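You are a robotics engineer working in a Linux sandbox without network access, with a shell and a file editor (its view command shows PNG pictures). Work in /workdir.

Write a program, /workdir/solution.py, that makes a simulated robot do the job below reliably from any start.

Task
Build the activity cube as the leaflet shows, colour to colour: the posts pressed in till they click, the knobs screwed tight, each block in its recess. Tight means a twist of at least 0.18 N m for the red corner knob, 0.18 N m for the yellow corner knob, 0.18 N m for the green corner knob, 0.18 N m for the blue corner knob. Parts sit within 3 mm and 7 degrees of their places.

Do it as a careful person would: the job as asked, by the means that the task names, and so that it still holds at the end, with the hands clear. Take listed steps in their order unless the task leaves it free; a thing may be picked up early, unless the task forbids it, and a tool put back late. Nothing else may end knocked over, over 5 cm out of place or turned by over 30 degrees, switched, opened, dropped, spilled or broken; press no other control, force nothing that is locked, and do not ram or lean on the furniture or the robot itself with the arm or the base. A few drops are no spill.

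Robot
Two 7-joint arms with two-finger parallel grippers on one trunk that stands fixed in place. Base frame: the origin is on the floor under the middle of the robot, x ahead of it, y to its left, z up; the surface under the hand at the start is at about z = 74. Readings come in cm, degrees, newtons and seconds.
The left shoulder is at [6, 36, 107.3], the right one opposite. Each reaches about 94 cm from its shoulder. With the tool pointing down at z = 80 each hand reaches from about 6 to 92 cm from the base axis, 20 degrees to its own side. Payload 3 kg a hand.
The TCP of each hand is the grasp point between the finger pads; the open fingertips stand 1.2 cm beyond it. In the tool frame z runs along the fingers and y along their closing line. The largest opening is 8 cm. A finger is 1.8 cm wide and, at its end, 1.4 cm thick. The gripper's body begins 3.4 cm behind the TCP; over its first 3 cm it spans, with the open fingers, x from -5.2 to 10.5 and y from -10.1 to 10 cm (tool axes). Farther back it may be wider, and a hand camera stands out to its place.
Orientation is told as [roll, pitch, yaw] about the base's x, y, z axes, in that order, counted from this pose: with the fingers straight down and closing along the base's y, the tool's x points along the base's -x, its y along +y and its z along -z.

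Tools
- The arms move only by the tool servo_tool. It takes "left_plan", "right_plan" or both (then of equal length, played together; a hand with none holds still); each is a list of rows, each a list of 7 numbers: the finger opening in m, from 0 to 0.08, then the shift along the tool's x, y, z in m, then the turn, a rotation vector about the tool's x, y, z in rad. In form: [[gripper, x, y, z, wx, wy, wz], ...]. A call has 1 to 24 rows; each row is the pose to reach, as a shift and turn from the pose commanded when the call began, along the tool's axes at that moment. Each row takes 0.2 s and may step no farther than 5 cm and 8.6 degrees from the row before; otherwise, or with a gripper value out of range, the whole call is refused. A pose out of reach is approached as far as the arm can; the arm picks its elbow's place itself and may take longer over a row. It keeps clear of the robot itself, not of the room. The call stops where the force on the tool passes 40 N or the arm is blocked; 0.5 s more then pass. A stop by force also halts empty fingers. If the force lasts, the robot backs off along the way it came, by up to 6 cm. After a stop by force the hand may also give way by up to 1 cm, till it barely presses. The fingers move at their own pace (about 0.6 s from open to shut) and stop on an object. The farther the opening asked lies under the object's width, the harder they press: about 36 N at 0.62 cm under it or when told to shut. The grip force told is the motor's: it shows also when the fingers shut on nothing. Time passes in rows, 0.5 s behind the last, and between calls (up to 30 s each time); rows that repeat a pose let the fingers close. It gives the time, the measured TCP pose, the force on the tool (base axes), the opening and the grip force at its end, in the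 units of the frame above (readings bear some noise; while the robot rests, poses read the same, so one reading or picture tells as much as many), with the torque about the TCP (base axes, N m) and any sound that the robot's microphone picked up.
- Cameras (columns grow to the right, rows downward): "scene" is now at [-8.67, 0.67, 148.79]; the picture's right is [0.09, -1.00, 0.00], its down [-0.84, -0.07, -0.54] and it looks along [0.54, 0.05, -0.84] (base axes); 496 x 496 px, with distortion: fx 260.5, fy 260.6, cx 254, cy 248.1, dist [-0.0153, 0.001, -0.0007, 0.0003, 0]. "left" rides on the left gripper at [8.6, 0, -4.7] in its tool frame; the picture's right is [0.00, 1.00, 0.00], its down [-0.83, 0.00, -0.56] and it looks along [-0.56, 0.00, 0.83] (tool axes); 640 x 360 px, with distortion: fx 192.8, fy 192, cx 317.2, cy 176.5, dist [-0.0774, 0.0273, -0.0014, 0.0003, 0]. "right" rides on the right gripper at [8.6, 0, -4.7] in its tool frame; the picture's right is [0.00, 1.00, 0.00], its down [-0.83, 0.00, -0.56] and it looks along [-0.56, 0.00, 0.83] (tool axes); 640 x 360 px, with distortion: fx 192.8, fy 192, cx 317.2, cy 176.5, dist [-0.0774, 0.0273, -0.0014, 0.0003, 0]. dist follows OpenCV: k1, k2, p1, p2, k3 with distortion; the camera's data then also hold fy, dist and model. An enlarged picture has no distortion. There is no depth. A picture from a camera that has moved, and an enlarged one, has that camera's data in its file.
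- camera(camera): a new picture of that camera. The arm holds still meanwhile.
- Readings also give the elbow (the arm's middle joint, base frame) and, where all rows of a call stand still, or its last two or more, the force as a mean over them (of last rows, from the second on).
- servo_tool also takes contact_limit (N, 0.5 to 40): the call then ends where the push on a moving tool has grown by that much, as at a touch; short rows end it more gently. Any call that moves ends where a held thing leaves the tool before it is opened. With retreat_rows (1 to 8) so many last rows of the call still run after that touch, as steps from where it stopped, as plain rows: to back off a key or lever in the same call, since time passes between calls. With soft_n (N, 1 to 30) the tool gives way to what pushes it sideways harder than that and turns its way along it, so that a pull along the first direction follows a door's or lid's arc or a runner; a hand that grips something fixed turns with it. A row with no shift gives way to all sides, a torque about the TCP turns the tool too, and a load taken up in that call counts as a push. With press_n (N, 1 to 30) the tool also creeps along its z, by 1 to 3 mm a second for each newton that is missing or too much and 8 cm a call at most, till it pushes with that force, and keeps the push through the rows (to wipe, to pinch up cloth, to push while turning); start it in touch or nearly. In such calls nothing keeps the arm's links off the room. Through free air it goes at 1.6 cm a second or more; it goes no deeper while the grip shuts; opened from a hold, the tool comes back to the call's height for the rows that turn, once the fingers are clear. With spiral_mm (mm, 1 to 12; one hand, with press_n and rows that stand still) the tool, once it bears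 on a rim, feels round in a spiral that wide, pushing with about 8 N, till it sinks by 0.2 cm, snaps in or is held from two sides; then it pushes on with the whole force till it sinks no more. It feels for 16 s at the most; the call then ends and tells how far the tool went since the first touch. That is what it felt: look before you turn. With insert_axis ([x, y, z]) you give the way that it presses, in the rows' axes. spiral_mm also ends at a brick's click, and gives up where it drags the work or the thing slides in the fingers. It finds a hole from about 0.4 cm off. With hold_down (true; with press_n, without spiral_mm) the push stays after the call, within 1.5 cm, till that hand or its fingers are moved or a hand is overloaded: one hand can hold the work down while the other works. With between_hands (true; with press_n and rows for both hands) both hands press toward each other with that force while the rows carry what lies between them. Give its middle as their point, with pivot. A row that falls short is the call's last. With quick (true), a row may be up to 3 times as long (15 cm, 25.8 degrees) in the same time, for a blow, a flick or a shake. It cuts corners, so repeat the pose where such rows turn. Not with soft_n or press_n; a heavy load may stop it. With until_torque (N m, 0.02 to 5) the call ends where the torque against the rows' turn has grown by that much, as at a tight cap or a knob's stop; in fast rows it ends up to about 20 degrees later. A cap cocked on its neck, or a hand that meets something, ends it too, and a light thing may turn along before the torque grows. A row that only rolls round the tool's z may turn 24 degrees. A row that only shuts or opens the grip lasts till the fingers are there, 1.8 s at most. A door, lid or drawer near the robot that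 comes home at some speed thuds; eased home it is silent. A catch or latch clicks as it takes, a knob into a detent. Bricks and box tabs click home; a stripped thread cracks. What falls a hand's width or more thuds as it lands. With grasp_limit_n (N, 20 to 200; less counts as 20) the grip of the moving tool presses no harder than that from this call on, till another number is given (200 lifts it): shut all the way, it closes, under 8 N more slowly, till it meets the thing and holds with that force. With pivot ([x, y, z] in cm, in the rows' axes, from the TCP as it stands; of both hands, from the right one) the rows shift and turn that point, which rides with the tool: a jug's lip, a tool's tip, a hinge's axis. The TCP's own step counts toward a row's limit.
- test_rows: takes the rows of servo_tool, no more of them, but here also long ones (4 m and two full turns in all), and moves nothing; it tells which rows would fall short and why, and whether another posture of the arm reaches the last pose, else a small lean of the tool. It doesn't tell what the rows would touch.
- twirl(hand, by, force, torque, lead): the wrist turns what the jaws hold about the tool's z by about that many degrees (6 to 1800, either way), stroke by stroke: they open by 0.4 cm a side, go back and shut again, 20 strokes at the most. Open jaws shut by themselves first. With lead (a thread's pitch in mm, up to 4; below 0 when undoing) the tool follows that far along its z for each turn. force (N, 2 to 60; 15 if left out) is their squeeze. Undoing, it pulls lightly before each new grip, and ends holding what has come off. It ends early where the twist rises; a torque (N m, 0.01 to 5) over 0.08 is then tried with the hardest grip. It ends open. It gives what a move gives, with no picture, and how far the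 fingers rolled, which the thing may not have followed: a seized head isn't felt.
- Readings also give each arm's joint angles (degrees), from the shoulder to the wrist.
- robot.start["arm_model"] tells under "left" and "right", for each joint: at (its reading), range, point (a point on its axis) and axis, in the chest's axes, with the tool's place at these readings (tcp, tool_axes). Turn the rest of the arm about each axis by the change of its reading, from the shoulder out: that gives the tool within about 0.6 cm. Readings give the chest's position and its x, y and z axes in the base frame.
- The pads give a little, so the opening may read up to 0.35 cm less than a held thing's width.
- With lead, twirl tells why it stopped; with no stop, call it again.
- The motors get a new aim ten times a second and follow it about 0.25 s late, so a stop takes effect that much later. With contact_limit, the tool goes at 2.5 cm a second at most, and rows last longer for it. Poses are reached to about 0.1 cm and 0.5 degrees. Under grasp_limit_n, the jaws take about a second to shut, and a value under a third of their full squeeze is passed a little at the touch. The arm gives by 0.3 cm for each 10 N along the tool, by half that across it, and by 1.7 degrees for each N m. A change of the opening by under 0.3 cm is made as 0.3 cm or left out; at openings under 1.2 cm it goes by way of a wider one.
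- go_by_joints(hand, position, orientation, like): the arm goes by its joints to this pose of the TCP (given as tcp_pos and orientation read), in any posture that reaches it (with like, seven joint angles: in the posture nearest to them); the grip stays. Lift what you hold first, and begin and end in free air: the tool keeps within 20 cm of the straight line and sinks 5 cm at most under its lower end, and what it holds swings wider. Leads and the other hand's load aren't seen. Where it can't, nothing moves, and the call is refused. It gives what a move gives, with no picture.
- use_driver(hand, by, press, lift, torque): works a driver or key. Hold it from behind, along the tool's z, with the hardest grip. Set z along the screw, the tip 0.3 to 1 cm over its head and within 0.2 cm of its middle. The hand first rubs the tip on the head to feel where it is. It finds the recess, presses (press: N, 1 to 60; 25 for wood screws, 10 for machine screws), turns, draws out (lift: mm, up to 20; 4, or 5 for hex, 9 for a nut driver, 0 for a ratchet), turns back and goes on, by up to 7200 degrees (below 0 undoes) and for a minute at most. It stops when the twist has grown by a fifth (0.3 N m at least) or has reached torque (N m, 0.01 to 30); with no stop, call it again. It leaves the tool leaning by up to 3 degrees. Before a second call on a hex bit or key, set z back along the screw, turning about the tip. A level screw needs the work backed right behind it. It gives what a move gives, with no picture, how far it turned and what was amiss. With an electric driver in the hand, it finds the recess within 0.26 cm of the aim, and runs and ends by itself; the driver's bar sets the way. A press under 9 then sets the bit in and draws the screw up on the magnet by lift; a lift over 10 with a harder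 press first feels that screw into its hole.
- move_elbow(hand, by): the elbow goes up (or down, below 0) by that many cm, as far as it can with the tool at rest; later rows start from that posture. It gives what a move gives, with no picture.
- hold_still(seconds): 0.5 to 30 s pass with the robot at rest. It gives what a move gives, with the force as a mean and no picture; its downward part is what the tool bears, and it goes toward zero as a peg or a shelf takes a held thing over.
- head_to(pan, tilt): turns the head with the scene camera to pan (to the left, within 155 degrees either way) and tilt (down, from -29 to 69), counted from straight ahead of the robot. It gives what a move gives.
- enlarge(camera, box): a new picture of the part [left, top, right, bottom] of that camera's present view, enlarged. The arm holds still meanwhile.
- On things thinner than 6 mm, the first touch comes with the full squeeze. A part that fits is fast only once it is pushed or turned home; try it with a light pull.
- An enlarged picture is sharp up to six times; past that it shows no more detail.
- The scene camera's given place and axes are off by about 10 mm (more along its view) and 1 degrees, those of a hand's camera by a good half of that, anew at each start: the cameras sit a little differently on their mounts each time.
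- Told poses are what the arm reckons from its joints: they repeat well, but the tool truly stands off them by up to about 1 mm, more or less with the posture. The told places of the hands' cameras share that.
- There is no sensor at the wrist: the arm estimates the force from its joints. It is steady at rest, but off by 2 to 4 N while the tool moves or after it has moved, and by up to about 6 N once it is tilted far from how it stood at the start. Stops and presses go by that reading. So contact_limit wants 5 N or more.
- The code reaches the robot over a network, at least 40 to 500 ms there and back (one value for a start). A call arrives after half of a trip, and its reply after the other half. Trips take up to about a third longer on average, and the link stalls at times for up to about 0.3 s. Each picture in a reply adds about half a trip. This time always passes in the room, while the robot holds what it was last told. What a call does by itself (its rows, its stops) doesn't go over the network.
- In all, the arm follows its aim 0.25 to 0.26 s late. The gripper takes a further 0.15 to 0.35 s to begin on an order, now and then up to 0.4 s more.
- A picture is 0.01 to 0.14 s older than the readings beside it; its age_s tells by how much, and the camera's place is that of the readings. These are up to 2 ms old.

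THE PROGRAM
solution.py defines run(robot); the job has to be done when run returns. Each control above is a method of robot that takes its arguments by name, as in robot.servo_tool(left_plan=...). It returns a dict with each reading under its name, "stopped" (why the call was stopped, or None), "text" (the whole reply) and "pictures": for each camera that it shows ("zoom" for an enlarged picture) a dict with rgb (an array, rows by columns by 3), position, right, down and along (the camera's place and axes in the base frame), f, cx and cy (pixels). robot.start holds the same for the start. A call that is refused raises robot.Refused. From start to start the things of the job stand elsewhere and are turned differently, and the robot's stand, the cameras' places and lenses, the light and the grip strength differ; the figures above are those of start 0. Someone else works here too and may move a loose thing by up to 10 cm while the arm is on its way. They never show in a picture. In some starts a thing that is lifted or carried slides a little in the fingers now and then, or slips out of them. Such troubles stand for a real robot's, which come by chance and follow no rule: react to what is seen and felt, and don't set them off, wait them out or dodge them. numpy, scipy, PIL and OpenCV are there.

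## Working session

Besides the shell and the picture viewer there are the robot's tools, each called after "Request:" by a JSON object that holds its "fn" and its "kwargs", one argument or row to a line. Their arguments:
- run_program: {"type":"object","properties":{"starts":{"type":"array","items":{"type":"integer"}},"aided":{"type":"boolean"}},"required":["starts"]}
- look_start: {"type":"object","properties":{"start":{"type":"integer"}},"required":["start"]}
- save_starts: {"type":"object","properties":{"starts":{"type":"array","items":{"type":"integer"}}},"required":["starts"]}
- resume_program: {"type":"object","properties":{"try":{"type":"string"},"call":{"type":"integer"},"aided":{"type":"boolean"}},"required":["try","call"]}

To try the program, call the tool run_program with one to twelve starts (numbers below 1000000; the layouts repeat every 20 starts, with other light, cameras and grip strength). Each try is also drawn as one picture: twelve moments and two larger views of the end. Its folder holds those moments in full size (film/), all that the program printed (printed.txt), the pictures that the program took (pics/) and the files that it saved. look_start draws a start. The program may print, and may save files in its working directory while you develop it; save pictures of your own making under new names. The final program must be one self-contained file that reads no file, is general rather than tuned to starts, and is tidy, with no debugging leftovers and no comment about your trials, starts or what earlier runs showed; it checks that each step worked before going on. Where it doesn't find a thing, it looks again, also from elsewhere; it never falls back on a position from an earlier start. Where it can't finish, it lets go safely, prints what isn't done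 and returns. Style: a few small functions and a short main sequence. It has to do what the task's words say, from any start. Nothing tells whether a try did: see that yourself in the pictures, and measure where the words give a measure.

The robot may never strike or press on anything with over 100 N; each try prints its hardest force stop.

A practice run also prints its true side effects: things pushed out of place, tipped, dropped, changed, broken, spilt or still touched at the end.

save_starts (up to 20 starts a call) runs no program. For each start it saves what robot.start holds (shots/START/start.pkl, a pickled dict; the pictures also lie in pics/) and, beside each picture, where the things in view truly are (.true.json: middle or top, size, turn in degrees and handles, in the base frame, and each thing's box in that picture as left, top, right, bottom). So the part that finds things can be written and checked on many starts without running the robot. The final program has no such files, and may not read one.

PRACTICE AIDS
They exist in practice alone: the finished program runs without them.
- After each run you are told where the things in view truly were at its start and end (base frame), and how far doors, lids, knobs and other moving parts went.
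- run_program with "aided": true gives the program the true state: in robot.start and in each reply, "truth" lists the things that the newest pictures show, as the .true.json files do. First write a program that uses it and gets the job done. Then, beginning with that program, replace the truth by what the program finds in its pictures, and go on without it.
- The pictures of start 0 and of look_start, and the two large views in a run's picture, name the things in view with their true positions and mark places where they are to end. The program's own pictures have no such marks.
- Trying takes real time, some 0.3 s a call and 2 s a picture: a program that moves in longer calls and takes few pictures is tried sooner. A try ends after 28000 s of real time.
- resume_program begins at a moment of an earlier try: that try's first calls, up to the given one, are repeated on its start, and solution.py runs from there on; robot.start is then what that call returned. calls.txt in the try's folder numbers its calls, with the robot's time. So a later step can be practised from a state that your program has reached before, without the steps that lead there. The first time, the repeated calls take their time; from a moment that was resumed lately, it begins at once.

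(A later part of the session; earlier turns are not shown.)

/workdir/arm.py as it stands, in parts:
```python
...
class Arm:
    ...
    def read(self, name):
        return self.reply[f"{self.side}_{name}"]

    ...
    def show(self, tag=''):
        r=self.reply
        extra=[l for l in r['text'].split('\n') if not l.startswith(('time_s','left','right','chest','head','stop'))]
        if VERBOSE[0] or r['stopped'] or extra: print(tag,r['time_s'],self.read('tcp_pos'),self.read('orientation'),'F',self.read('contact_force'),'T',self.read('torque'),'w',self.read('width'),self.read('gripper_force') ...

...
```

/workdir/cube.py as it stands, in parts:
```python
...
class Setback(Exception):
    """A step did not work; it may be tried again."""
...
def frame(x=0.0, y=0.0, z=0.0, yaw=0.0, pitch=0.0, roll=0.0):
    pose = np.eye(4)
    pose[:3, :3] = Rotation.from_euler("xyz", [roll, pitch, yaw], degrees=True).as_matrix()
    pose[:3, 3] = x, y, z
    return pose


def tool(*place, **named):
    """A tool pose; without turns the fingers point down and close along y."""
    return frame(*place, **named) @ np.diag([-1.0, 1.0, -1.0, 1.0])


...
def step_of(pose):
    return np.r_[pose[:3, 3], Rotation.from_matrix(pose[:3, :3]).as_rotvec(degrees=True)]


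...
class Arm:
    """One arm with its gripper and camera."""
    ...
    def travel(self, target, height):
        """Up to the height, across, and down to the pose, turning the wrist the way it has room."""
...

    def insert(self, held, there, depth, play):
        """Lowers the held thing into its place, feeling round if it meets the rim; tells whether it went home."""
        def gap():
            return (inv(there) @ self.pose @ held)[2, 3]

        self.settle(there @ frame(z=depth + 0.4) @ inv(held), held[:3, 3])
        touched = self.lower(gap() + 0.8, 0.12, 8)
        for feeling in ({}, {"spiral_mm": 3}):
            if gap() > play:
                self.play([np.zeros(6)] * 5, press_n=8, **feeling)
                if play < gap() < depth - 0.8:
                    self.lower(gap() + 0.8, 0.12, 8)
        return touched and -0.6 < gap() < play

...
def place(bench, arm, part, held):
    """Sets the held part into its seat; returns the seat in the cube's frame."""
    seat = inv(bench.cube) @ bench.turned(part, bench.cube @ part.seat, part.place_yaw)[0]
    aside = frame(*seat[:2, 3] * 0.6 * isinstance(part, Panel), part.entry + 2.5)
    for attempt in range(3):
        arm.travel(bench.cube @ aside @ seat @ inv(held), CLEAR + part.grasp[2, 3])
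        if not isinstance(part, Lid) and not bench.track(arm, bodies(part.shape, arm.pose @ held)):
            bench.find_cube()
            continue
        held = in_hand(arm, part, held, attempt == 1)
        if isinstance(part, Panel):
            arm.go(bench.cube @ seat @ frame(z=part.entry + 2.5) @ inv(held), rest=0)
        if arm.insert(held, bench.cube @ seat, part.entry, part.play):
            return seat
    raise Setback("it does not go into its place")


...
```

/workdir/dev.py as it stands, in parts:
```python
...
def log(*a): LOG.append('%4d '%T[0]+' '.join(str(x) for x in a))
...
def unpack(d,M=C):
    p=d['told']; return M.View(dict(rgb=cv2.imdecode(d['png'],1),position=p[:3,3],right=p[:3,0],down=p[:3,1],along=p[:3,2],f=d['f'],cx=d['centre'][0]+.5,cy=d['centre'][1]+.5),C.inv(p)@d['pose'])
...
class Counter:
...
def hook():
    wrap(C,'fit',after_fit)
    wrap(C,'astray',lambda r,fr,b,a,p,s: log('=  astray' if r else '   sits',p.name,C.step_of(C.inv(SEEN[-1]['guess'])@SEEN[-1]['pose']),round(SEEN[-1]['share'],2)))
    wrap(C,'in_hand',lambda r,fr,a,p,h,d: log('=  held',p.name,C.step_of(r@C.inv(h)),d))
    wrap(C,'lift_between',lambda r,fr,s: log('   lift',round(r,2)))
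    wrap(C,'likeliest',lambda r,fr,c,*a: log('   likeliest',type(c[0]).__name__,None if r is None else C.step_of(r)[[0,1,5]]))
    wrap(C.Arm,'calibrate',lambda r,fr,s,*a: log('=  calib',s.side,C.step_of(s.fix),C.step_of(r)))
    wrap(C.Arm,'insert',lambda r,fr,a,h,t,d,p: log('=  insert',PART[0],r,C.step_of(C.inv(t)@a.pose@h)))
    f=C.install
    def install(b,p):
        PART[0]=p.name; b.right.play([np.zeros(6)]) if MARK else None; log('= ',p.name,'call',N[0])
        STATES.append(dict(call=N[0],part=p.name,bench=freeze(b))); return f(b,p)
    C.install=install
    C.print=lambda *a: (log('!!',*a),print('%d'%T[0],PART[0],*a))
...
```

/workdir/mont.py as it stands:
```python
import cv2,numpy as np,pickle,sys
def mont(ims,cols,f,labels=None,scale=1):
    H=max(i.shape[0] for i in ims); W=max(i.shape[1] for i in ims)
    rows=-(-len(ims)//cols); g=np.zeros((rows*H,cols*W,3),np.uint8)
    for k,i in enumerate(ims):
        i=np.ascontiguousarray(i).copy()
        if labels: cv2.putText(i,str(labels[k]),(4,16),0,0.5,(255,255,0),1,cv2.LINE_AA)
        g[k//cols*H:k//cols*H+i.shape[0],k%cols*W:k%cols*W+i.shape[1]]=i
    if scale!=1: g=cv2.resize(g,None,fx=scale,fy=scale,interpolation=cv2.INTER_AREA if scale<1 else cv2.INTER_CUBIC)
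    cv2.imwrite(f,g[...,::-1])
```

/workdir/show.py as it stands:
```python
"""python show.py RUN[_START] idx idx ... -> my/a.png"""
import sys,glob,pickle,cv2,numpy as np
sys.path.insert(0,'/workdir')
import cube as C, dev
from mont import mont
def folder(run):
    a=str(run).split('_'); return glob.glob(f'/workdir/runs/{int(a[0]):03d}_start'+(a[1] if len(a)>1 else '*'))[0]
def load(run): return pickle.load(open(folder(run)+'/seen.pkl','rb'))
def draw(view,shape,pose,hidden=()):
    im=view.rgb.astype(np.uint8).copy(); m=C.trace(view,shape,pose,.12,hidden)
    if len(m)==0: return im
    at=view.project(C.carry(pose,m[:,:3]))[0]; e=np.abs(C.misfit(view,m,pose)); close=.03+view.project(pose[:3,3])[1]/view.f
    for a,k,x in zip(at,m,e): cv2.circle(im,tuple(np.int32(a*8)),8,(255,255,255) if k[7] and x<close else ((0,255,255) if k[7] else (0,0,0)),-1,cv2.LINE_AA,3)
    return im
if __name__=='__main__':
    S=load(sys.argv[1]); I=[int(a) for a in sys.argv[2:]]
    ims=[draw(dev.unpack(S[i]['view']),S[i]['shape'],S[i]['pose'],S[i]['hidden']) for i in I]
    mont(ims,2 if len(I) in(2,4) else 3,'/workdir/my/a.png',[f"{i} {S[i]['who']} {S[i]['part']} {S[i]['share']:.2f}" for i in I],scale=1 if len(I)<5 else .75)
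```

```bash
cd /workdir; grep -E '=  (held|insert|calib)|sits' runs/023_start21/log.txt | cut -c1-140; awk '$1>=1500 && $1<=1523' runs/023_start21/log.txt | cut -c1-170
```

```text
  44 =  calib right [ 0.66  0.05 -0.32  0.21 -0.77 -0.15] [55.12  2.1  74.    0.    0.    4.13]
  85 =  calib left [-0.21 -0.13  0.69 -0.06 -0.3  -0.09] [54.79  2.04 74.    0.    0.    4.11]
 118 =  held blue post [ 0.    0.09  0.01  0.08 -0.    0.01] False
 129 =  insert blue post True [0.11 0.05 0.1  0.32 0.   0.34]
 166 =  held green post [ 0.    0.09 -0.06  0.03  0.    0.  ] False
 175 =  insert green post True [ 0.06  0.02  0.13  0.27  0.1  -0.06]
 208 =  held yellow post [-0.    0.09  0.    0.15  0.   -0.06] False
 219 =  insert yellow post True [ 0.02  0.    0.13  0.15  0.2  -0.05]
 256 =  held red post [ 0.    0.09 -0.01  0.11 -0.   -0.04] False
 267 =  insert red post True [ 0.08  0.    0.09  0.29 -0.   -0.14]
 307 =  held pink panel [ 0.01  0.1   0.07 -0.15 -0.   -0.01] False
 334 =  insert pink panel True [-0.02  0.08 -0.1  -0.   -0.25 -0.14]
 339    sits pink panel [-0.01 -0.09 -0.76 -1.08  0.45  0.43] 0.77
 374 =  held teal panel [ 0.02  0.1   0.09 -0.06  0.   -0.04] False
 399 =  insert teal panel True [ 0.1  -0.08 -0.1  -0.1  -0.14  0.33]
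 403    sits teal panel [ 0.   -0.19 -0.77 -0.99 -0.5  -0.61] 0.97
 438 =  held purple panel [-0.    0.11  0.04 -0.07  0.   -0.05] False
 464 =  insert purple panel True [-0.05  0.03 -0.08  0.1   0.07  0.11]
 469    sits purple panel [ 0.08 -0.11 -0.9  -0.62 -0.63 -0.36] 0.85
 502 =  held orange panel [-0.02  0.18 -0.28  0.15  0.   -0.03] False
 526 =  insert orange panel True [ 0.03 -0.02  0.22  0.1  -0.35  0.02]
 531    sits orange panel [ 0.07 -0.08 -0.79  0.13  0.12 -0.08] 0.93
 580 =  held lid [ 0.01  0.09  0.02 -0.14 -0.   -0.29] False
 591 =  insert lid True [ 0.06 -0.07  0.02  0.04  0.1   0.05]
 595    sits lid [-0.    0.01 -0.79 -0.05  0.02 -0.  ] 0.99
 631 =  held blue knob [ 0.01  0.08  0.08  0.09 -0.   -0.02] False
 636 =  insert blue knob True [ 0.05  0.02  0.64 -0.29 -0.2  -0.09]
 849 =  held green knob [ 0.    0.09  0.03  0.06 -0.   -0.02] False
 855 =  insert green knob True [ 0.04 -0.04  0.71  0.04 -0.1  -0.24]
1066 =  held yellow knob [0.   0.09 0.03 0.06 0.   0.04] False
1071 =  insert yellow knob True [-0.05  0.01  0.69  0.14 -0.2  -0.29]
1285 =  held red knob [ 0.    0.09  0.04  0.02 -0.    0.02] False
1292 =  insert red knob True [ 0.02  0.03  0.68  0.08 -0.3   0.13]
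1506 =  held yellow block [ 0.    0.09  0.02 -0.02 -0.   -0.01] False
1521 =  insert yellow block True [-0.24  0.27 -0.    0.72  0.9  -0.03]
1525    sits yellow block [-0.12 -0.06 -0.73  0.08  0.02 -0.02] 0.98
1567 =  held green block [-0.02  0.06  0.1  -0.07  0.    0.08] False
1580 =  insert green block True [-0.03 -0.04  0.19 -0.   -0.23 -0.56]
1585    sits green block [ 0.01 -0.03 -0.67 -0.29  0.25 -0.11] 0.94
1621 =  held blue block [ 0.02  0.08  0.05 -0.11  0.    0.08] False
1632 =  insert blue block True [-0.04  0.2  -0.05  0.11 -0.1  -0.72]
1636    sits blue block [-0.1  -0.03 -0.69  0.12  0.11 -0.58] 1.0
1668 =  held red block [ 0.04  0.08  0.16 -0.05  0.    0.01] False
1678 =  insert red block True [ 0.03 -0.02 -0.03 -0.15  0.1   0.09]
1683    sits red block [-0.23 -0.03 -0.61  0.24  0.12  7.62] 0.97
1502   l servo  [43.73, 20.44, 92.66] [-0.1, -0.2, -60.4] F [2.2, -1.0, -2.0] w 2.82  
1504   l servo  [55.02, 6.88, 92.54] [0.2, 0.4, -115.9] F [0.8, 0.7, -0.9] w 2.82  
1506   l servo  [55.15, 6.97, 91.03] [0.0, -0.3, -115.8] F [0.5, 1.0, 0.3] w 2.82  
1506   fit track 229 [55.1   2.02 74.02  4.13] d [-0.4   0.03  0.02  0.    0.   -0.02] 0.97
1506   fit in_hand 230  d [ 0.    0.09  0.02 -0.02 -0.   -0.01] 0.85
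1506   fit in_hand 231  d [-0.    0.09 -0.48 -0.02 -0.   -0.01] 0.85
1506   fit in_hand 232  d [-0.    0.09 -0.98 -0.02 -0.   -0.01] 0.85
1506   fit in_hand 233  d [ 0.    0.09 -0.38 -0.01 -0.    0.01] 0.17
1506 =  held yellow block [ 0.    0.09  0.02 -0.02 -0.   -0.01] False
1508   l servo  [54.6, 7.02, 88.92] [-0.3, 0.2, -115.7] F [1.2, -0.8, -0.3] w 2.82  
1509   l servo  [54.6, 6.92, 88.93] [-0.3, 0.2, -115.7] F [1.3, -0.2, -0.5] w 2.82  
1511   l servo  [54.69, 6.91, 88.93] [-0.3, 0.2, -115.7] F [0.7, 0.2, 1.0] w 2.82  
1512   l servo  [54.68, 6.91, 88.94] [-0.3, 0.2, -115.7] F [0.7, 0.2, 1.0] w 2.82  
1514 . l servo {'contact_limit': 8} [54.68, 6.95, 88.49] [-0.3, 0.2, -115.8] F [-0.1, -2.3, 1.3] w 2.82 stopped in row 8 (left hand): TOUCH 
1516 . l servo {'press_n': 8} [54.7, 6.95, 88.48] [-0.2, 0.0, -115.8] F [-1.4, -0.9, 7.4] w 2.82  
1521 ! l servo {'press_n': 8, 'spiral_mm': 3} [54.93, 7.04, 87.73] [0.7, 1.0, -115.9] F [3.1, -1.1, 0.8] w 2.82 stopped in row 5 (left hand): it sank and bears again, or 
1521 =  insert yellow block True [-0.24  0.27 -0.    0.72  0.9  -0.03]
1523   l servo  [54.93, 7.04, 87.73] [0.7, 1.0, -115.9] F [2.7, -0.7, -0.1] w 4.32  
```

```bash
cd /workdir; python - <<'E'
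s=open('cube.py').read()
def rep(a,b,n=1):
    global s
    assert s.count(a)==n,(a,s.count(a))
    s=s.replace(a,b)
rep("def insert(self, held, there, depth, play):","def insert(self, held, there, depth, play, spiral=3):")
rep('{"spiral_mm": 3}','{"spiral_mm": spiral}')
rep("part.entry, part.play):","part.entry, part.play, 3 + attempt):")
open('cube.py','w').write(s)
s=open('dev.py').read()
rep("lambda r,fr,a,h,t,d,p: log('=  insert'","lambda r,fr,a,h,t,*_: log('=  insert'")
rep("C.step_of(C.inv(SEEN[-1]['guess'])@SEEN[-1]['pose']),round(SEEN[-1]['share'],2)","C.step_of(C.inv(SEEN[-2]['guess'])@max(SEEN[-2:],key=lambda e:e['share'])['pose']),round(max(e['share'] for e in SEEN[-2:]),2)")
open('dev.py','w').write(s)
E
cat > faults.py <<'E'
"""fault injection for the recovery paths"""
import sys; sys.path.insert(0,'/workdir')
import numpy as np, collections, cube as C, dev
def run(robot):
    n=collections.Counter(); P=dev.PART
    place=C.place
    def bad_place(b,a,p,h):
        n['place',p.name]+=1; k=n['place',p.name]
        if k==1 and p.name in('green post','purple panel','lid','green knob','green block'):
            a.travel(C.frame(z=8)@b.cube@p.seat@C.inv(h) if False else C.tool(*b.cube[:2,3],C.CLEAR+p.grasp[2,3]),C.CLEAR+p.grasp[2,3])
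            raise C.Setback('INJECTED')
        if k==1 and p.name in('blue block','red block'):
            ins=a.insert
            a.insert=lambda held,there,d,pl,sp: ins(held,there@C.frame(.0,.7,.8),0,.5)
            try: return place(b,a,p,h)
            finally: del a.insert
        if k==1 and p.name in('yellow post','teal panel','yellow block'):
            ins=a.insert
            def off(held,there,d,pl,sp):
                del a.insert
                return ins(held,there@C.frame(.9,.5,0),d,pl,sp)
            a.insert=off
        return place(b,a,p,h)
    C.place=bad_place
    lk=C.likeliest
    def blind(cams,*a):
        if isinstance(cams[0],C.Head) and P[0] in('blue post','pink panel','lid','blue knob','red knob','yellow block','red block'): return None
        return lk(cams,*a)
    C.likeliest=blind
    call=C.Arm.call
    def early(self,name,**k):
        if name=='twirl' and P[0]=='yellow knob' and not n['tw']:
            n['tw']=1; k['by']=500; call(self,name,**k); return 'twist'
        return call(self,name,**k)
    C.Arm.call=early
    dev.run(robot)
E
cat > solution.py <<'E'
import sys; sys.path.insert(0,'/workdir')
from faults import run
E
python -c "import faults"
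```

```text
(no output)
```

Request:
{"fn": "run_program", "kwargs": {
  "starts": [20,25,28,29],
  "aided": true
}}

```text
start 20: the program ran to its end; ended at 781 s after 485 calls; force stops 0; side effects: none; picture: runs/024_start20/film.png
truly, at the start (base frame, cm): cube base middle [44.6, 6.8, 75.0], turned -90.0 degrees; orange sun panel middle [46.9, -17.8, 78.6], turned -90.0 degrees; purple star panel middle [34.5, -17.8, 78.6], turned -90.0 degrees; teal raindrop panel middle [53.1, -17.8, 78.6], turned -90.0 degrees; pink heart panel middle [40.7, -17.8, 78.6], turned -90.0 degrees; cube lid middle [47.2, 33.3, 76.4], turned -92.0 degrees; red round block middle [33.2, 30.8, 75.9], turned -92.0 degrees; blue square block middle [33.5, 42.4, 75.9], turned -92.0 degrees; green triangle block middle [33.1, 37.1, 75.9], turned -62.0 degrees; yellow hexagon block middle [33.0, 25.0, 75.9], turned -92.0 degrees; red corner post middle [40.7, -28.3, 80.4], turned -90.0 degrees; red corner knob middle [46.9, -34.1, 75.4], turned -135.0 degrees; yellow corner post middle [53.1, -28.3, 80.4], turned -90.0 degrees; yellow corner knob middle [34.5, -34.1, 75.4], turned -135.0 degrees; green corner post middle [34.5, -28.3, 80.4], turned -90.0 degrees; green corner knob middle [53.1, -34.1, 75.4], turned -135.0 degrees
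truly, at the end (base frame, cm): cube base middle [44.6, 6.8, 75.0], turned -90.0 degrees; orange sun panel middle [37.8, 6.9, 80.2], turned -90.0 degrees; purple star panel middle [44.5, 0.0, 80.2], turned 180.0 degrees; teal raindrop panel middle [51.4, 6.7, 80.2], turned -90.0 degrees; pink heart panel middle [44.6, 13.6, 80.2], turned 180.0 degrees; cube lid middle [44.6, 6.7, 86.5], turned -90.0 degrees; red round block middle [33.2, 30.8, 75.9], turned -92.0 degrees; blue square block middle [33.5, 42.4, 75.9], turned -92.0 degrees; green triangle block middle [33.1, 37.1, 75.9], turned -62.0 degrees; yellow hexagon block middle [33.0, 25.0, 75.9], turned -92.0 degrees; red corner post middle [37.8, 13.6, 80.9], turned -90.0 degrees; red corner knob middle [46.9, -34.1, 75.4], turned -135.0 degrees; yellow corner post middle [37.8, 0.0, 80.9], turned -90.0 degrees; yellow corner knob middle [34.5, -34.1, 75.4], turned -135.0 degrees; green corner post middle [51.4, 0.0, 80.9], turned -90.0 degrees; green corner knob middle [53.1, -34.1, 75.4], turned -135.0 degrees
164 green post Setback: INJECTED
495 purple panel Setback: INJECTED
668 lid Setback: INJECTED
737 blue knob Setback: it is not to be seen
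748 blue knob Setback: it is not to be seen
759 blue knob Setback: it is not to be seen
770 blue knob Setback: it is not to be seen
781 blue knob Setback: it is not to be seen
781 blue knob Stopped, as it is not to be seen. Not done: blue knob, green knob, yellow knob, red knob, yellow block, green block, blue block, red block
cpu 38

start 25: the program ran to its end; ended at 2024 s after 807 calls; force stops 0; side effects: none; picture: runs/024_start25/film.png
truly, at the start (base frame, cm): cube base middle [59.0, 11.3, 75.0], turned -90.0 degrees; orange sun panel middle [60.8, -10.5, 78.6], turned -90.0 degrees; purple star panel middle [48.4, -10.4, 78.6], turned -90.0 degrees; teal raindrop panel middle [67.0, -10.5, 78.6], turned -90.0 degrees; pink heart panel middle [54.6, -10.5, 78.6], turned -90.0 degrees; cube lid middle [61.5, 37.8, 76.4], turned -90.0 degrees; red round block middle [47.6, 34.9, 75.9], turned -90.0 degrees; blue square block middle [47.6, 46.5, 75.9], turned -90.0 degrees; green triangle block middle [47.3, 41.2, 75.9], turned -60.0 degrees; yellow hexagon block middle [47.6, 29.1, 75.9], turned -90.0 degrees; red corner post middle [54.5, -21.0, 80.4], turned -90.0 degrees; red corner knob middle [60.7, -26.8, 75.4], turned -135.0 degrees; yellow corner post middle [66.9, -21.0, 80.4], turned -90.0 degrees; yellow corner knob middle [48.3, -26.7, 75.4], turned -135.0 degrees; green corner post middle [48.3, -20.9, 80.4], turned -90.0 degrees; green corner knob middle [66.9, -26.8, 75.4], turned -135.0 degrees
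truly, at the end (base frame, cm): cube base middle [54.1, 11.5, 75.0], turned -93.0 degrees; orange sun panel middle [47.3, 11.9, 80.2], turned -93.0 degrees; purple star panel middle [53.9, 4.7, 80.2], turned 177.0 degrees; teal raindrop panel middle [60.9, 11.1, 80.2], turned -93.0 degrees; pink heart panel middle [54.6, 18.3, 80.2], turned 177.0 degrees; cube lid middle [54.1, 11.5, 86.5], turned -94.0 degrees; red round block middle [49.1, 11.7, 87.0], turned -7.0 degrees; blue square block middle [53.9, 6.5, 87.0], turned -93.0 degrees; green triangle block middle [58.5, 10.8, 86.6], turned 56.0 degrees; yellow hexagon block middle [54.4, 16.5, 86.6], turned -94.0 degrees; red corner post middle [47.7, 18.6, 80.9], turned -93.0 degrees; red corner knob middle [47.7, 18.6, 86.9], turned 121.0 degrees; yellow corner post middle [47.0, 5.0, 80.9], turned -93.0 degrees; yellow corner knob middle [47.0, 5.0, 86.9], turned -99.0 degrees; green corner post middle [60.5, 4.3, 80.9], turned -93.0 degrees; green corner knob middle [60.5, 4.3, 86.9], turned 122.0 degrees
176 green post Setback: INJECTED
524 purple panel Setback: INJECTED
692 lid Setback: INJECTED
997 green knob Setback: INJECTED
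1846 green block Setback: INJECTED
2014 red block Setback: it cannot be made out in the hand
2021 red block Setback: it is not to be seen
2021 red block Setback: it is not to be seen
2021 red block Setback: it is not to be seen
2021 red block Setback: it is not to be seen
2021 red block Stopped, as it is not to be seen. Not done: red block
cpu 49

start 28: the program ran to its end; ended at 2247 s after 859 calls; force stops 0; side effects: none; picture: runs/024_start28/film.png
truly, at the start (base frame, cm): cube base middle [62.4, 8.0, 75.0], turned -95.0 degrees; orange sun panel middle [64.6, -14.2, 78.6], turned -90.0 degrees; purple star panel middle [52.2, -14.2, 78.6], turned -90.0 degrees; teal raindrop panel middle [70.8, -14.2, 78.6], turned -90.0 degrees; pink heart panel middle [58.4, -14.2, 78.6], turned -90.0 degrees; cube lid middle [64.6, 34.8, 76.4], turned -93.0 degrees; red round block middle [50.5, 32.5, 75.9], turned -93.0 degrees; blue square block middle [51.1, 44.1, 75.9], turned -93.0 degrees; green triangle block middle [50.6, 38.8, 75.9], turned -63.0 degrees; yellow hexagon block middle [50.3, 26.7, 75.9], turned -93.0 degrees; red corner post middle [58.4, -24.7, 80.4], turned -90.0 degrees; red corner knob middle [64.6, -30.5, 75.4], turned -135.0 degrees; yellow corner post middle [70.8, -24.7, 80.4], turned -90.0 degrees; yellow corner knob middle [52.2, -30.5, 75.4], turned -135.0 degrees; green corner post middle [52.2, -24.7, 80.4], turned -90.0 degrees; green corner knob middle [70.8, -30.5, 75.4], turned -135.0 degrees
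truly, at the end (base frame, cm): cube base middle [57.1, 8.4, 75.0], turned -94.0 degrees; orange sun panel middle [50.3, 8.9, 80.2], turned -94.0 degrees; purple star panel middle [56.6, 1.6, 80.2], turned 176.0 degrees; teal raindrop panel middle [63.9, 7.8, 80.2], turned -95.0 degrees; pink heart panel middle [57.7, 15.1, 80.2], turned 175.0 degrees; cube lid middle [57.2, 8.4, 86.5], turned -94.0 degrees; red round block middle [50.5, 32.5, 75.9], turned -93.0 degrees; blue square block middle [57.1, 3.3, 87.0], turned -94.0 degrees; green triangle block middle [61.6, 8.5, 86.6], turned -64.0 degrees; yellow hexagon block middle [57.5, 13.3, 86.6], turned -94.0 degrees; red corner post middle [50.9, 15.7, 80.9], turned -95.0 degrees; red corner knob middle [50.9, 15.7, 86.9], turned 117.0 degrees; yellow corner post middle [49.8, 2.1, 80.9], turned -94.0 degrees; yellow corner knob middle [49.8, 2.1, 86.9], turned -101.0 degrees; green corner post middle [63.4, 1.1, 80.9], turned -95.0 degrees; green corner knob middle [63.4, 1.1, 86.9], turned 128.0 degrees
187 green post Setback: INJECTED
537 teal panel Setback: it cannot be made out in the hand
683 purple panel Setback: INJECTED
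864 lid Setback: INJECTED
1183 green knob Setback: INJECTED
2083 green block Setback: it is no longer where it was
2127 green block Setback: INJECTED
2228 blue block Setback: it is no longer where it was
2236 blue block Setback: it is not to be seen
2236 blue block Setback: it is not to be seen
2236 blue block Setback: it is not to be seen
2236 blue block Setback: it is not to be seen
2236 blue block Stopped, as it is not to be seen. Not done: blue block, red block
cpu 53

start 29: the program ran to its end; ended at 984 s after 504 calls; force stops 0; side effects: none; picture: runs/024_start29/film.png
truly, at the start (base frame, cm): cube base middle [65.7, 5.2, 75.0], turned -90.0 degrees; orange sun panel middle [68.1, -17.8, 78.6], turned -90.0 degrees; purple star panel middle [55.7, -17.8, 78.6], turned -90.0 degrees; teal raindrop panel middle [74.3, -17.7, 78.6], turned -90.0 degrees; pink heart panel middle [61.9, -17.8, 78.6], turned -90.0 degrees; cube lid middle [68.3, 31.2, 76.4], turned -89.0 degrees; red round block middle [54.4, 28.1, 75.9], turned -89.0 degrees; blue square block middle [54.3, 39.7, 75.9], turned -89.0 degrees; green triangle block middle [54.1, 34.4, 75.9], turned -59.0 degrees; yellow hexagon block middle [54.5, 22.3, 75.9], turned -89.0 degrees; red corner post middle [61.9, -28.3, 80.4], turned -90.0 degrees; red corner knob middle [68.1, -34.1, 75.4], turned -135.0 degrees; yellow corner post middle [74.3, -28.2, 80.4], turned -90.0 degrees; yellow corner knob middle [55.7, -34.1, 75.4], turned -135.0 degrees; green corner post middle [55.7, -28.3, 80.4], turned -90.0 degrees; green corner knob middle [74.3, -34.0, 75.4], turned -135.0 degrees
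truly, at the end (base frame, cm): cube base middle [59.9, 5.5, 75.0], turned -90.0 degrees; orange sun panel middle [68.1, -17.7, 78.6], turned -90.0 degrees; purple star panel middle [55.7, -17.7, 78.6], turned -90.0 degrees; teal raindrop panel middle [74.0, 5.3, 74.3], turned -90.0 degrees; pink heart panel middle [59.9, 12.3, 80.2], turned -180.0 degrees; cube lid middle [68.3, 31.2, 76.4], turned -89.0 degrees; red round block middle [54.4, 28.1, 75.9], turned -89.0 degrees; blue square block middle [54.3, 39.7, 75.9], turned -89.0 degrees; green triangle block middle [54.1, 34.4, 75.9], turned -59.0 degrees; yellow hexagon block middle [54.5, 22.3, 75.9], turned -89.0 degrees; red corner post middle [53.1, 12.2, 80.9], turned -90.0 degrees; red corner knob middle [68.1, -34.0, 75.4], turned -135.0 degrees; yellow corner post middle [53.1, -1.4, 80.9], turned -90.0 degrees; yellow corner knob middle [55.7, -34.0, 75.4], turned -135.0 degrees; green corner post middle [66.7, -1.3, 80.9], turned -90.0 degrees; green corner knob middle [74.3, -34.0, 75.4], turned -135.0 degrees
209 green post Setback: INJECTED
423 pink panel Setback: it is not to be seen
656 teal panel Setback: it is not in its place
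732 teal panel Setback: it is not to be seen
811 teal panel Setback: it is not to be seen
893 teal panel Setback: it is not to be seen
973 teal panel Setback: it is not to be seen
976 teal panel Stopped, as it is not to be seen. Not done: teal panel, purple panel, orange panel, lid, blue knob, green knob, yellow knob, red knob, yellow block, green block, blue block, red block
cpu 41
```

```bash
cd /workdir; ./lg.sh runs/024_start* | cut -c1-2600
```

```text
## runs/024_start20  781 s
81 blue post likeliest Head None; 81 blue post likeliest Head None; 81 blue post likeliest Arm [ 47.06 -28.     3.72]; snap 17; 164 green post: Setback: INJECTED; snap 22; 236 yellow post press; 253 yellow post spiral  [0.16, 0.19, -0.1]'];  253 =  insert yellow post False [ 0.13  0.24  1.08  0.25  0.3  -1.11]; 260 yellow post held [0.11, -0.01, -0.18, 0.12, 2.93, 0.01]; snap 12; snap 17; 317 pink panel likeliest Head None; 317 pink panel likeliest Head None; 317 pink panel likeliest Arm [ 40.66 -17.69   0.51]; 407 teal panel press; 417 teal panel spiral  [0.38, 0.02, -0.61]'];  417 =  insert teal panel False [0.47 0.1  7.78 1.1  0.13 1.65]; 422 teal panel held [-0.18, 0.0, -0.12, -0.05, -4.77, -0.03]; 495 purple panel: Setback: INJECTED; 629 lid likeliest Head None; 629 lid likeliest Head None; 629 lid likeliest Arm [47.13 33.49 -1.57]; 668 lid: Setback: INJECTED; 679 lid likeliest Head None; 679 lid likeliest Head None; 679 lid likeliest Arm [47.28 33.4  -1.57]; 726 blue knob likeliest Head None; 726 blue knob likeliest Head None; 726 blue knob likeliest Arm [ 33.64  42.52 -28.84]; 737 blue knob likeliest Head None; 737 blue knob likeliest Arm None; 737 blue knob: Setback: it is not to be seen; 737 blue knob likeliest Head None; 737 blue knob likeliest Head None; 737 blue knob likeliest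 Arm [ 33.69  42.32 -11.32]; 748 blue knob likeliest Head None; 748 blue knob likeliest Arm None; 748 blue knob: Setback: it is not to be seen; 748 blue knob likeliest Head None; 748 blue knob likeliest Head None; 748 blue knob likeliest Arm [ 33.67  42.51 -45.28]; 759 blue knob likeliest Head None; 759 blue knob likeliest Arm None; 759 blue knob: Setback: it is not to be seen; 759 blue knob likeliest Head None; 759 blue knob likeliest Head None; 759 blue knob likeliest Arm [ 33.66  42.5  -45.75]; 770 blue knob likeliest Head None; 770 blue knob likeliest Arm None; 770 blue knob: Setback: it is not to be seen; 770 blue knob likeliest Head None; 770 blue knob likeliest Head None; 770 blue knob likeliest Arm [ 33.68  42.56 -45.96]; 781 blue knob likeliest Head None; 781 blue knob likeliest Arm None; 781 blue knob: Setback: it is not to be seen; 781 blue knob: Stopped, as it is not to be seen. Not done: blue knob, green knob, yellow knob, red knob, yellow block, green block, blue 
## runs/024_start25 2021 s
95 blue post likeliest Head None; 95 blue post likeliest Head None; 95 blue post likeliest Arm [ 60.39 -21.15  16.56]; snap 17; 176 green post: Setback: INJECTED; snap 22; 254 yellow post press; 270 yellow post spiral  [-0.13, 0.28, -0.13]'];  270 =  insert yellow post False [-0.25  0.36  1.1  -0.27  0.4  -1.29]; 277 yellow post held [0.14, -0.0, -0.24, 0.37, 0.24, -0.03]; snap 22; snap 17; 340 pink panel likeliest Head None; 340 pink panel likeliest Head None; 340 pink panel likeliest Arm [ 54.5  -10.51   0.37]; 433 teal panel press; 442 teal panel spiral  [0.26, -0.24, -0.59]'];  442 =  insert teal panel False [ 0.29 -0.13  7.8   1.    0.27  1.36]; 447 teal panel held [-0.25, 0.01, 0.17, 0.03, -4.31, -0.04]; 510 purple panel held [0.02, 0.02, -0.27, 0.03, 0.0, -0.03];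 524 purple panel: Setback: INJECTED; 653 lid likeliest Head None; 653 lid likeliest Head None; 653 lid likeliest Arm [61.49 37.89 -0.1 ]; 692 lid: Setback: INJECTED; 703 lid likeliest Head None; 703 lid likeliest Head None; 703 lid likeliest Arm [61.52 37.88  0.18]; 748 blue knob likeliest Head None; 748 blue knob likeliest Head None; 748 blue knob likeliest Arm [ 54.58 -26.64   7.81]; tight 2224; 997 green knob: Setback: INJECTED; tight 2231; 1204 yellow knob likeliest Head None; 1204 yellow knob likeliest Head None; 1204 yellow knob likeliest Arm [ 48.19  28.31 -34.79]; 1213 yellow knob likeliest Head None; 1213 yellow knob likeliest Arm [ 48.3  -26.95 -30.54]; tight 2601; 1521 red knob likeliest Head None; 1521 red knob likeliest Head None; 1521 red knob likeliest Arm [ 60.74 -26.71  -1.58]; tight 2234; 1741 yellow block likeliest Head None; 1741 yellow block likeliest Head None; 1741 yellow block likeliest Arm [47.65 29.17  3.31]; 1773 yellow block press; 1783 yellow block spiral  [0.06, 0.82, -0.07]']; 1783 =  insert yellow block False [-0.69  0.47  0.73  0.08 -0.5   0.41]; 1787 yellow block held [-0.04, -0.0, -0.03, -0.05, -0.23, 0.03]; 1846 green block: Setback: INJECTED; 1889 green block press; 1941 red block likeliest Head None; 1941 red block likeliest Head None; 1941 red block likeliest Arm [ 47.61  34.99 -10.58]; 1976 =  astray red block [-0.07 -0.16  0.62  4.89 -4.32  0.6 ] 0.56; 1981 red block lift -0.28; 2014 red block: Setback: it cannot be made out in the hand; 2021 red block likeliest Head None; 2021 red block likeliest Head None; 2021 red block likeliest Arm None; 2021 red block likeliest Head None; 2021 red block likeliest Arm None; 2021 red block: Setback: it is not to be seen; 2021 red block likeliest Head None; 2021 red block likeliest Head None;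 2021 red block like
## runs/024_start28 2236 s
100 blue post likeliest Head None; 100 blue post likeliest Head None; 100 blue post likeliest Arm [ 64.62 -24.48  -0.82]; snap 22; 187 green post: Setback: INJECTED; snap 26; 274 yellow post press; 290 yellow post spiral  [-0.08, 0.42, -0.09]'];  290 =  insert yellow post False [-0.19  0.34  1.1  -0.04  0.   -1.31]; 298 yellow post held [-0.0, -0.01, -0.11, 0.38, -0.08, 0.03]; snap 17; 354 red post press; 358 red post spiral  [-0.13, -0.01, -0.11]', 'heard: snap']; 367 pink panel likeliest Head None; 367 pink panel likeliest Head None; 367 pink panel likeliest Arm [ 58.45 -14.07   1.21]; 464 teal panel press; 475 teal panel spiral  [0.25, -0.25, -1.06]'];  477 =  insert teal panel False [ 0.39 -0.17  7.32  0.7  -0.06  4.3 ]; 482 teal panel held [-0.05, 0.02, -0.23, -0.07, -2.08, 0.25]; 493 teal panel press; 496 teal panel spiral  [0.14, -0.79, -0.43]'];  496 =  insert teal panel False [ 0.25 -0.82  7.9   1.48 -0.01  0.41]; 516 teal panel press; 533 teal panel spiral  [0.06, 0.05, -0.43]'];  535 =  insert teal panel False [ 0.1   0.05  1.44 -0.2  -0.3   1.71]; 537 teal panel: Setback: it cannot be made out in the hand; 571 teal panel likeliest Arm [ 72.77  -7.12 -27.15]; 584 teal panel likeliest Head None; 584 teal panel likeliest Arm [ 73.81 -13.72 -33.6 ]; 621 teal panel press; 632 teal panel spiral  [0.12, 0.28, -4.72]']; 683 purple panel: Setback: INJECTED; 821 lid likeliest Head None; 821 lid likeliest Head None; 821 lid likeliest Arm [64.5  34.62 -2.47]; 864 lid: Setback: INJECTED; 875 lid likeliest Head None; 875 lid likeliest Head None; 875 lid likeliest Arm [64.56 34.69 -2.45]; 925 blue knob likeliest Head None; 925 blue knob likeliest Head None; 925 blue knob likeliest Arm [ 58.34 -30.66 -41.42]; tight 2224; 1183 green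 knob: Setback: INJECTED; tight 2239; tight 2861; 1757 red knob likeliest Head None; 1757 red knob likeliest Head None; 1757 red knob likeliest Arm [ 64.54 -30.8  -33.6 ]; tight 2594; 2003 yellow block likeliest Head None; 2003 yellow block likeliest Head None; 2003 yellow block likeliest Arm [50.3  26.46  0.71]; 2037 yellow block press; 2054 yellow block spiral  [0.22, 0.6, -0.02]']; 2054 =  insert yellow block False [-0.38  0.48  0.7   0.08 -0.   -0.74]; 2058 yellow block held [0.11, -0.0, -0.08, -0.01, -0.59, 0.01]; 2065 yellow block press; 2067 yellow block spiral  [-0.1, 0.01, -0.61]']; 2083 green block: Setback: it is no longer where it was; 2127 green block: Setback: INJECTED; 2213 =  astray blue block [ -0.05   0.1    0.48  -2.31   0.23 -19.1 ] 0.52; 2216 blue block lift -0.48; 2228 blue block: Setback: it is no longer wher
## runs/024_start29  983 s
114 blue post likeliest Head None; 114 blue post likeliest Head None; 114 blue post likeliest Arm [ 68.03 -28.08   1.61]; snap 26; 209 green post: Setback: INJECTED; snap 22; 301 yellow post press; 318 yellow post spiral  [-0.19, -0.17, -0.1]'];  318 =  insert yellow post False [-0.02 -0.18  1.16 -0.36 -0.8  -1.18]; 325 yellow post held [0.04, -0.0, -0.12, -0.04, 0.79, -0.0]; 337 yellow post press; 340 yellow post spiral  [-0.02, -0.13, -0.85]']; snap 17; snap 26; 404 pink panel likeliest Head None; 404 pink panel likeliest Head None; 404 pink panel likeliest Arm [ 62.1  -13.4  -26.31]; 417 pink panel likeliest Head None; 417 pink panel likeliest Arm [ 58.52 -25.91 -38.35]; 423 pink panel: Setback: it is not to be seen; 431 pink panel likeliest Head None; 431 pink panel likeliest Head None; 431 pink panel likeliest Arm [ 61.45 -13.45 -31.49]; 445 pink panel likeliest Head None; 445 pink panel likeliest Arm [ 60.76 -23.11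 -40.2 ]; 476 pink panel held [0.02, 0.08, 0.46, -0.01, 0.0, 0.12];  502 =  insert pink panel False [-0.03  0.14 -0.45 -0.    0.01 -0.09]; 509 pink panel held [-0.08, -0.01, 0.07, -0.0, 0.51, 0.12];  538 =  insert pink panel False [-0.08  0.05 -0.46 -0.11  0.01  0.25]; 629 teal panel press; 647 teal panel spiral  [0.66, -0.34, -8.43]']; 656 teal panel: Setback: it is not in its place; 694 teal panel likeliest Arm [69.49 -5.09 -9.8 ]; 722 teal panel likeliest Arm [72.02 12.25 72.53]; 732 teal panel: Setback: it is not to be seen; 776 teal panel likeliest Arm [ 68.8   -5.89 -10.41]; 802 teal panel likeliest Arm [71.73 12.37 71.81]; 811 teal panel: Setback: it is not to be seen; 854 teal panel likeliest Arm [ 68.8   -5.89 -10.36]; 884 teal panel likeliest Arm [71.68 12.37 73.09]; 893 teal panel: Setback: it is not to be seen; 936 teal panel likeliest Arm [70.56 -3.95 -8.55]; 966 teal panel likeliest Arm [68.7  16.09 20.3 ]; 973 teal panel: Setback: it is not to be seen; 976 teal panel: Stopped, as it is not to be seen. Not done: teal panel, purple panel, orange panel, lid, blue knob, green knob, yellow kno
```

```bash
cd /workdir; awk '$1>=1925' runs/024_start25/log.txt | grep -v -E 'likeliest| servo  ' | cut -c1-170 | head -60
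```

```text
1931 . l servo {'contact_limit': 8} [54.39, 6.59, 88.46] [0.0, -0.7, -93.6] F [-0.8, 0.8, -2.0] w 2.64 stopped in row 9 (left hand): TOUCH 
1931 =  insert blue block True [-0.06  0.03  0.01  0.04 -0.3  -0.09]
1935   fit track 409 [54.08 11.52 73.98 -3.58] d [ 0.02 -0.03 -0.02  0.    0.   -0.  ] 0.83
1935   fit astray 410 [  53.83    6.52   85.4  -111.24] d [ -0.     0.06   0.3    2.02  -0.54 -17.67] 0.63
1935   fit astray 411 [  53.83    6.61   85.5  -111.18] d [ -0.09   0.06  -0.4    2.11  -0.7  -17.61] 0.63
1935    sits blue block [ -0.09   0.06   0.4    2.11  -0.7  -17.61] 0.63
1935 =  red block call 730
1941 . l go_by {'position': [42, 45, 105], 'orientation': [0, 0, 0], 'like': [14, -30, 0, 152, 0, 58, 14]} [42.0, 45.04, 105.04] [0.1, 0.0, 0.1] F [0.2, 0.7, -1.4] w 4.13
1945   fit locate 418 [  47.57   35.03   74.4  -106.65] d [-0.03 -0.05  0.    0.    0.   -0.44] 1.0
1948   fit reach_for 419 [ 47.59  35.05  74.4  -84.44] d [-0.01  0.02  0.    0.    0.   -0.29] 1.0
1948    lift -0.01
1951 . l servo {'contact_limit': 10} [47.61, 35.02, 77.0] [0.3, 0.1, -84.4] F [-1.7, 0.2, -1.8] w 4.54  
1962   fit track 420 [54.1  11.54 73.97 -3.5 ] d [ 0.02  0.03 -0.03  0.    0.    0.09] 0.9
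1962   fit in_hand 421  d [-0.    0.08  0.01 -0.01  0.    0.  ] 0.96
1962   fit in_hand 422  d [-0.    0.08 -0.49 -0.01 -0.    0.  ] 0.96
1962   fit in_hand 423  d [ 0.01  0.08  0.5  -0.02 -0.    0.01] 0.12
1962   fit in_hand 424  d [ 0.    0.07  0.01 -0.02  0.    0.01] 0.13
1962 =  held red block [-0.    0.08  0.01 -0.01  0.    0.  ] False
1969 . l servo {'contact_limit': 8} [49.15, 12.48, 88.54] [-0.1, 0.0, -3.3] F [-1.4, 1.8, -2.0] w 2.89 stopped in row 7 (left hand): TOUCH 
1969 =  insert red block True [-0.02  0.01  0.03 -0.09 -0.1   0.19]
1973   fit track 425 [54.11 11.54 73.97 -3.52] d [ 0.   -0.   -0.03  0.    0.   -0.03] 0.81
1973   fit astray 426 [49.08 11.83 85.6   5.5 ] d [-0.04 -0.02  0.51  8.15 -2.79  9.02] 0.55
1973   fit astray 427 [48.96 11.87 85.8   0.02] d [-0.16  0.02 -0.09  7.36 -5.84  3.53] 0.59
1976   fit track 428 [54.06 11.52 73.99 -3.51] d [-0.04 -0.02 -0.01  0.    0.    0.01] 0.83
1976   fit astray 429 [48.99 11.67 85.72 -2.91] d [-0.07 -0.16  0.62  4.89 -4.32  0.6 ] 0.56
1976   fit astray 430 [48.78 11.78 86.04  1.85] d [-0.29 -0.06  0.13  6.09 -4.32  5.36] 0.51
1976 =  astray red block [-0.07 -0.16  0.62  4.89 -4.32  0.6 ] 0.56
1981   fit reach_for 431 [ 49.04  11.99  85.72 -97.32] d [-0.32  0.03  0.    0.    0.   -4.59] 0.44
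1981    lift -0.28
1981   fit reach_for 432 [ 49.02  11.78  85.44 -96.27] d [-0.04 -0.01  0.    0.    0.    1.05] 0.45
1988 . l servo {'contact_limit': 10} [49.07, 11.82, 88.05] [0.1, 0.0, -96.1] F [-1.2, 2.2, -2.6] w 4.59  
1996   fit track 433 [54.11 11.54 73.98 -3.51] d [ 0.05  0.02 -0.02  0.    0.   -0.  ] 0.92
1996   fit in_hand 434  d [-0.    0.04  0.26 -0.02 -0.   -0.  ] 0.34
1996   fit in_hand 435  d [-0.01  0.04 -0.23 -0.02  0.    0.  ] 0.34
1996   fit in_hand 436  d [-0.02  0.08 -0.74  0.14 -0.    0.  ] 0.34
1996   fit in_hand 437  d [ 0.    0.03 -0.4   0.    0.    0.  ] 0.07
2001   fit in_hand 438  d [-0.01  0.09  0.27 -0.03 -0.   -0.  ] 0.26
2001   fit in_hand 439  d [-0.01  0.07 -0.23 -0.05  0.    0.  ] 0.27
2001   fit in_hand 440  d [-0.    0.01 -0.48 -0.04  0.    0.  ] 0.1
2001   fit in_hand 441  d [ 0.01  0.06 -0.63 -0.01  0.    0.01] 0.06
2011 . l servo {'contact_limit': 8} [49.07, 11.79, 88.17] [-0.2, 0.2, -96.3] F [1.3, 0.2, -0.7] w 2.89  
2012 . l servo {'contact_limit': 8} [49.14, 11.83, 88.03] [-0.1, 0.1, -96.3] F [1.3, 1.1, -0.8] w 2.89 stopped in row 5 (left hand): TOUCH 
2012 =  insert red block True [-0.02  0.1  -0.02 -0.1   0.1  -0.03]
2014 !! Setback: it cannot be made out in the hand
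2016 =  red block call 788
2021 . l go_by {'position': [42, 45, 105], 'orientation': [0, 0, 0], 'like': [14, -30, 0, 152, 0, 58, 14]} [41.98, 44.97, 105.05] [0.1, -0.1, -0.2] F [-2.5, 0.7, -1.1] w 
2021 !! Setback: it is not to be seen
2021 =  red block call 795
2021 !! Setback: it is not to be seen
2021 =  red block call 799
2021 !! Setback: it is not to be seen
2021 =  red block call 803
2021 !! Setback: it is not to be seen
2021 !! Stopped, as it is not to be seen. Not done: red block
```

```bash
cd /workdir; ls runs/024_start20/pics | tail -8; grep -n -B8 'no longer' runs/024_start28/log.txt | grep -E 'fit (locate|reach)|lift' | cut -c1-150; python - <<'E'
import cv2,glob,numpy as np
from mont import mont
f=sorted(glob.glob('/workdir/runs/024_start20/pics/*.png'))[-2:]
import show,dev
S=show.load('24_28'); I=[i for i,e in enumerate(S) if e['part']=='green block' and e['who'] in('locate','reach_for')][:2]
ims=[cv2.imread(x)[...,::-1] for x in f]+[show.draw(dev.unpack(S[i]['view']),S[i]['shape'],S[i]['pose'],S[i]['hidden']) for i in I]
mont(ims,2,'my/a.png',[x[-20:] for x in f]+[str(i) for i in I],scale=1)
E
```

```text
528_zoom.json
528_zoom.png
531_zoom.json
531_zoom.png
535_zoom.json
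535_zoom.png
536_zoom.json
536_zoom.png
1061-2081   fit locate 383 [  50.72   38.18   74.4  -122.52] d [-0.06 -0.13  0.    0.    0.   -1.01] 0.91
1064-2083   fit reach_for 384 [  50.72   38.18   74.4  -122.52] d [-0.  0.  0.  0.  0.  0.] 0.0
1209-2228   fit reach_for 434 [ 56.78   3.27  85.58 -14.26] d [-0.08 -0.09  0.    0.    0.    9.36] 0.29
```

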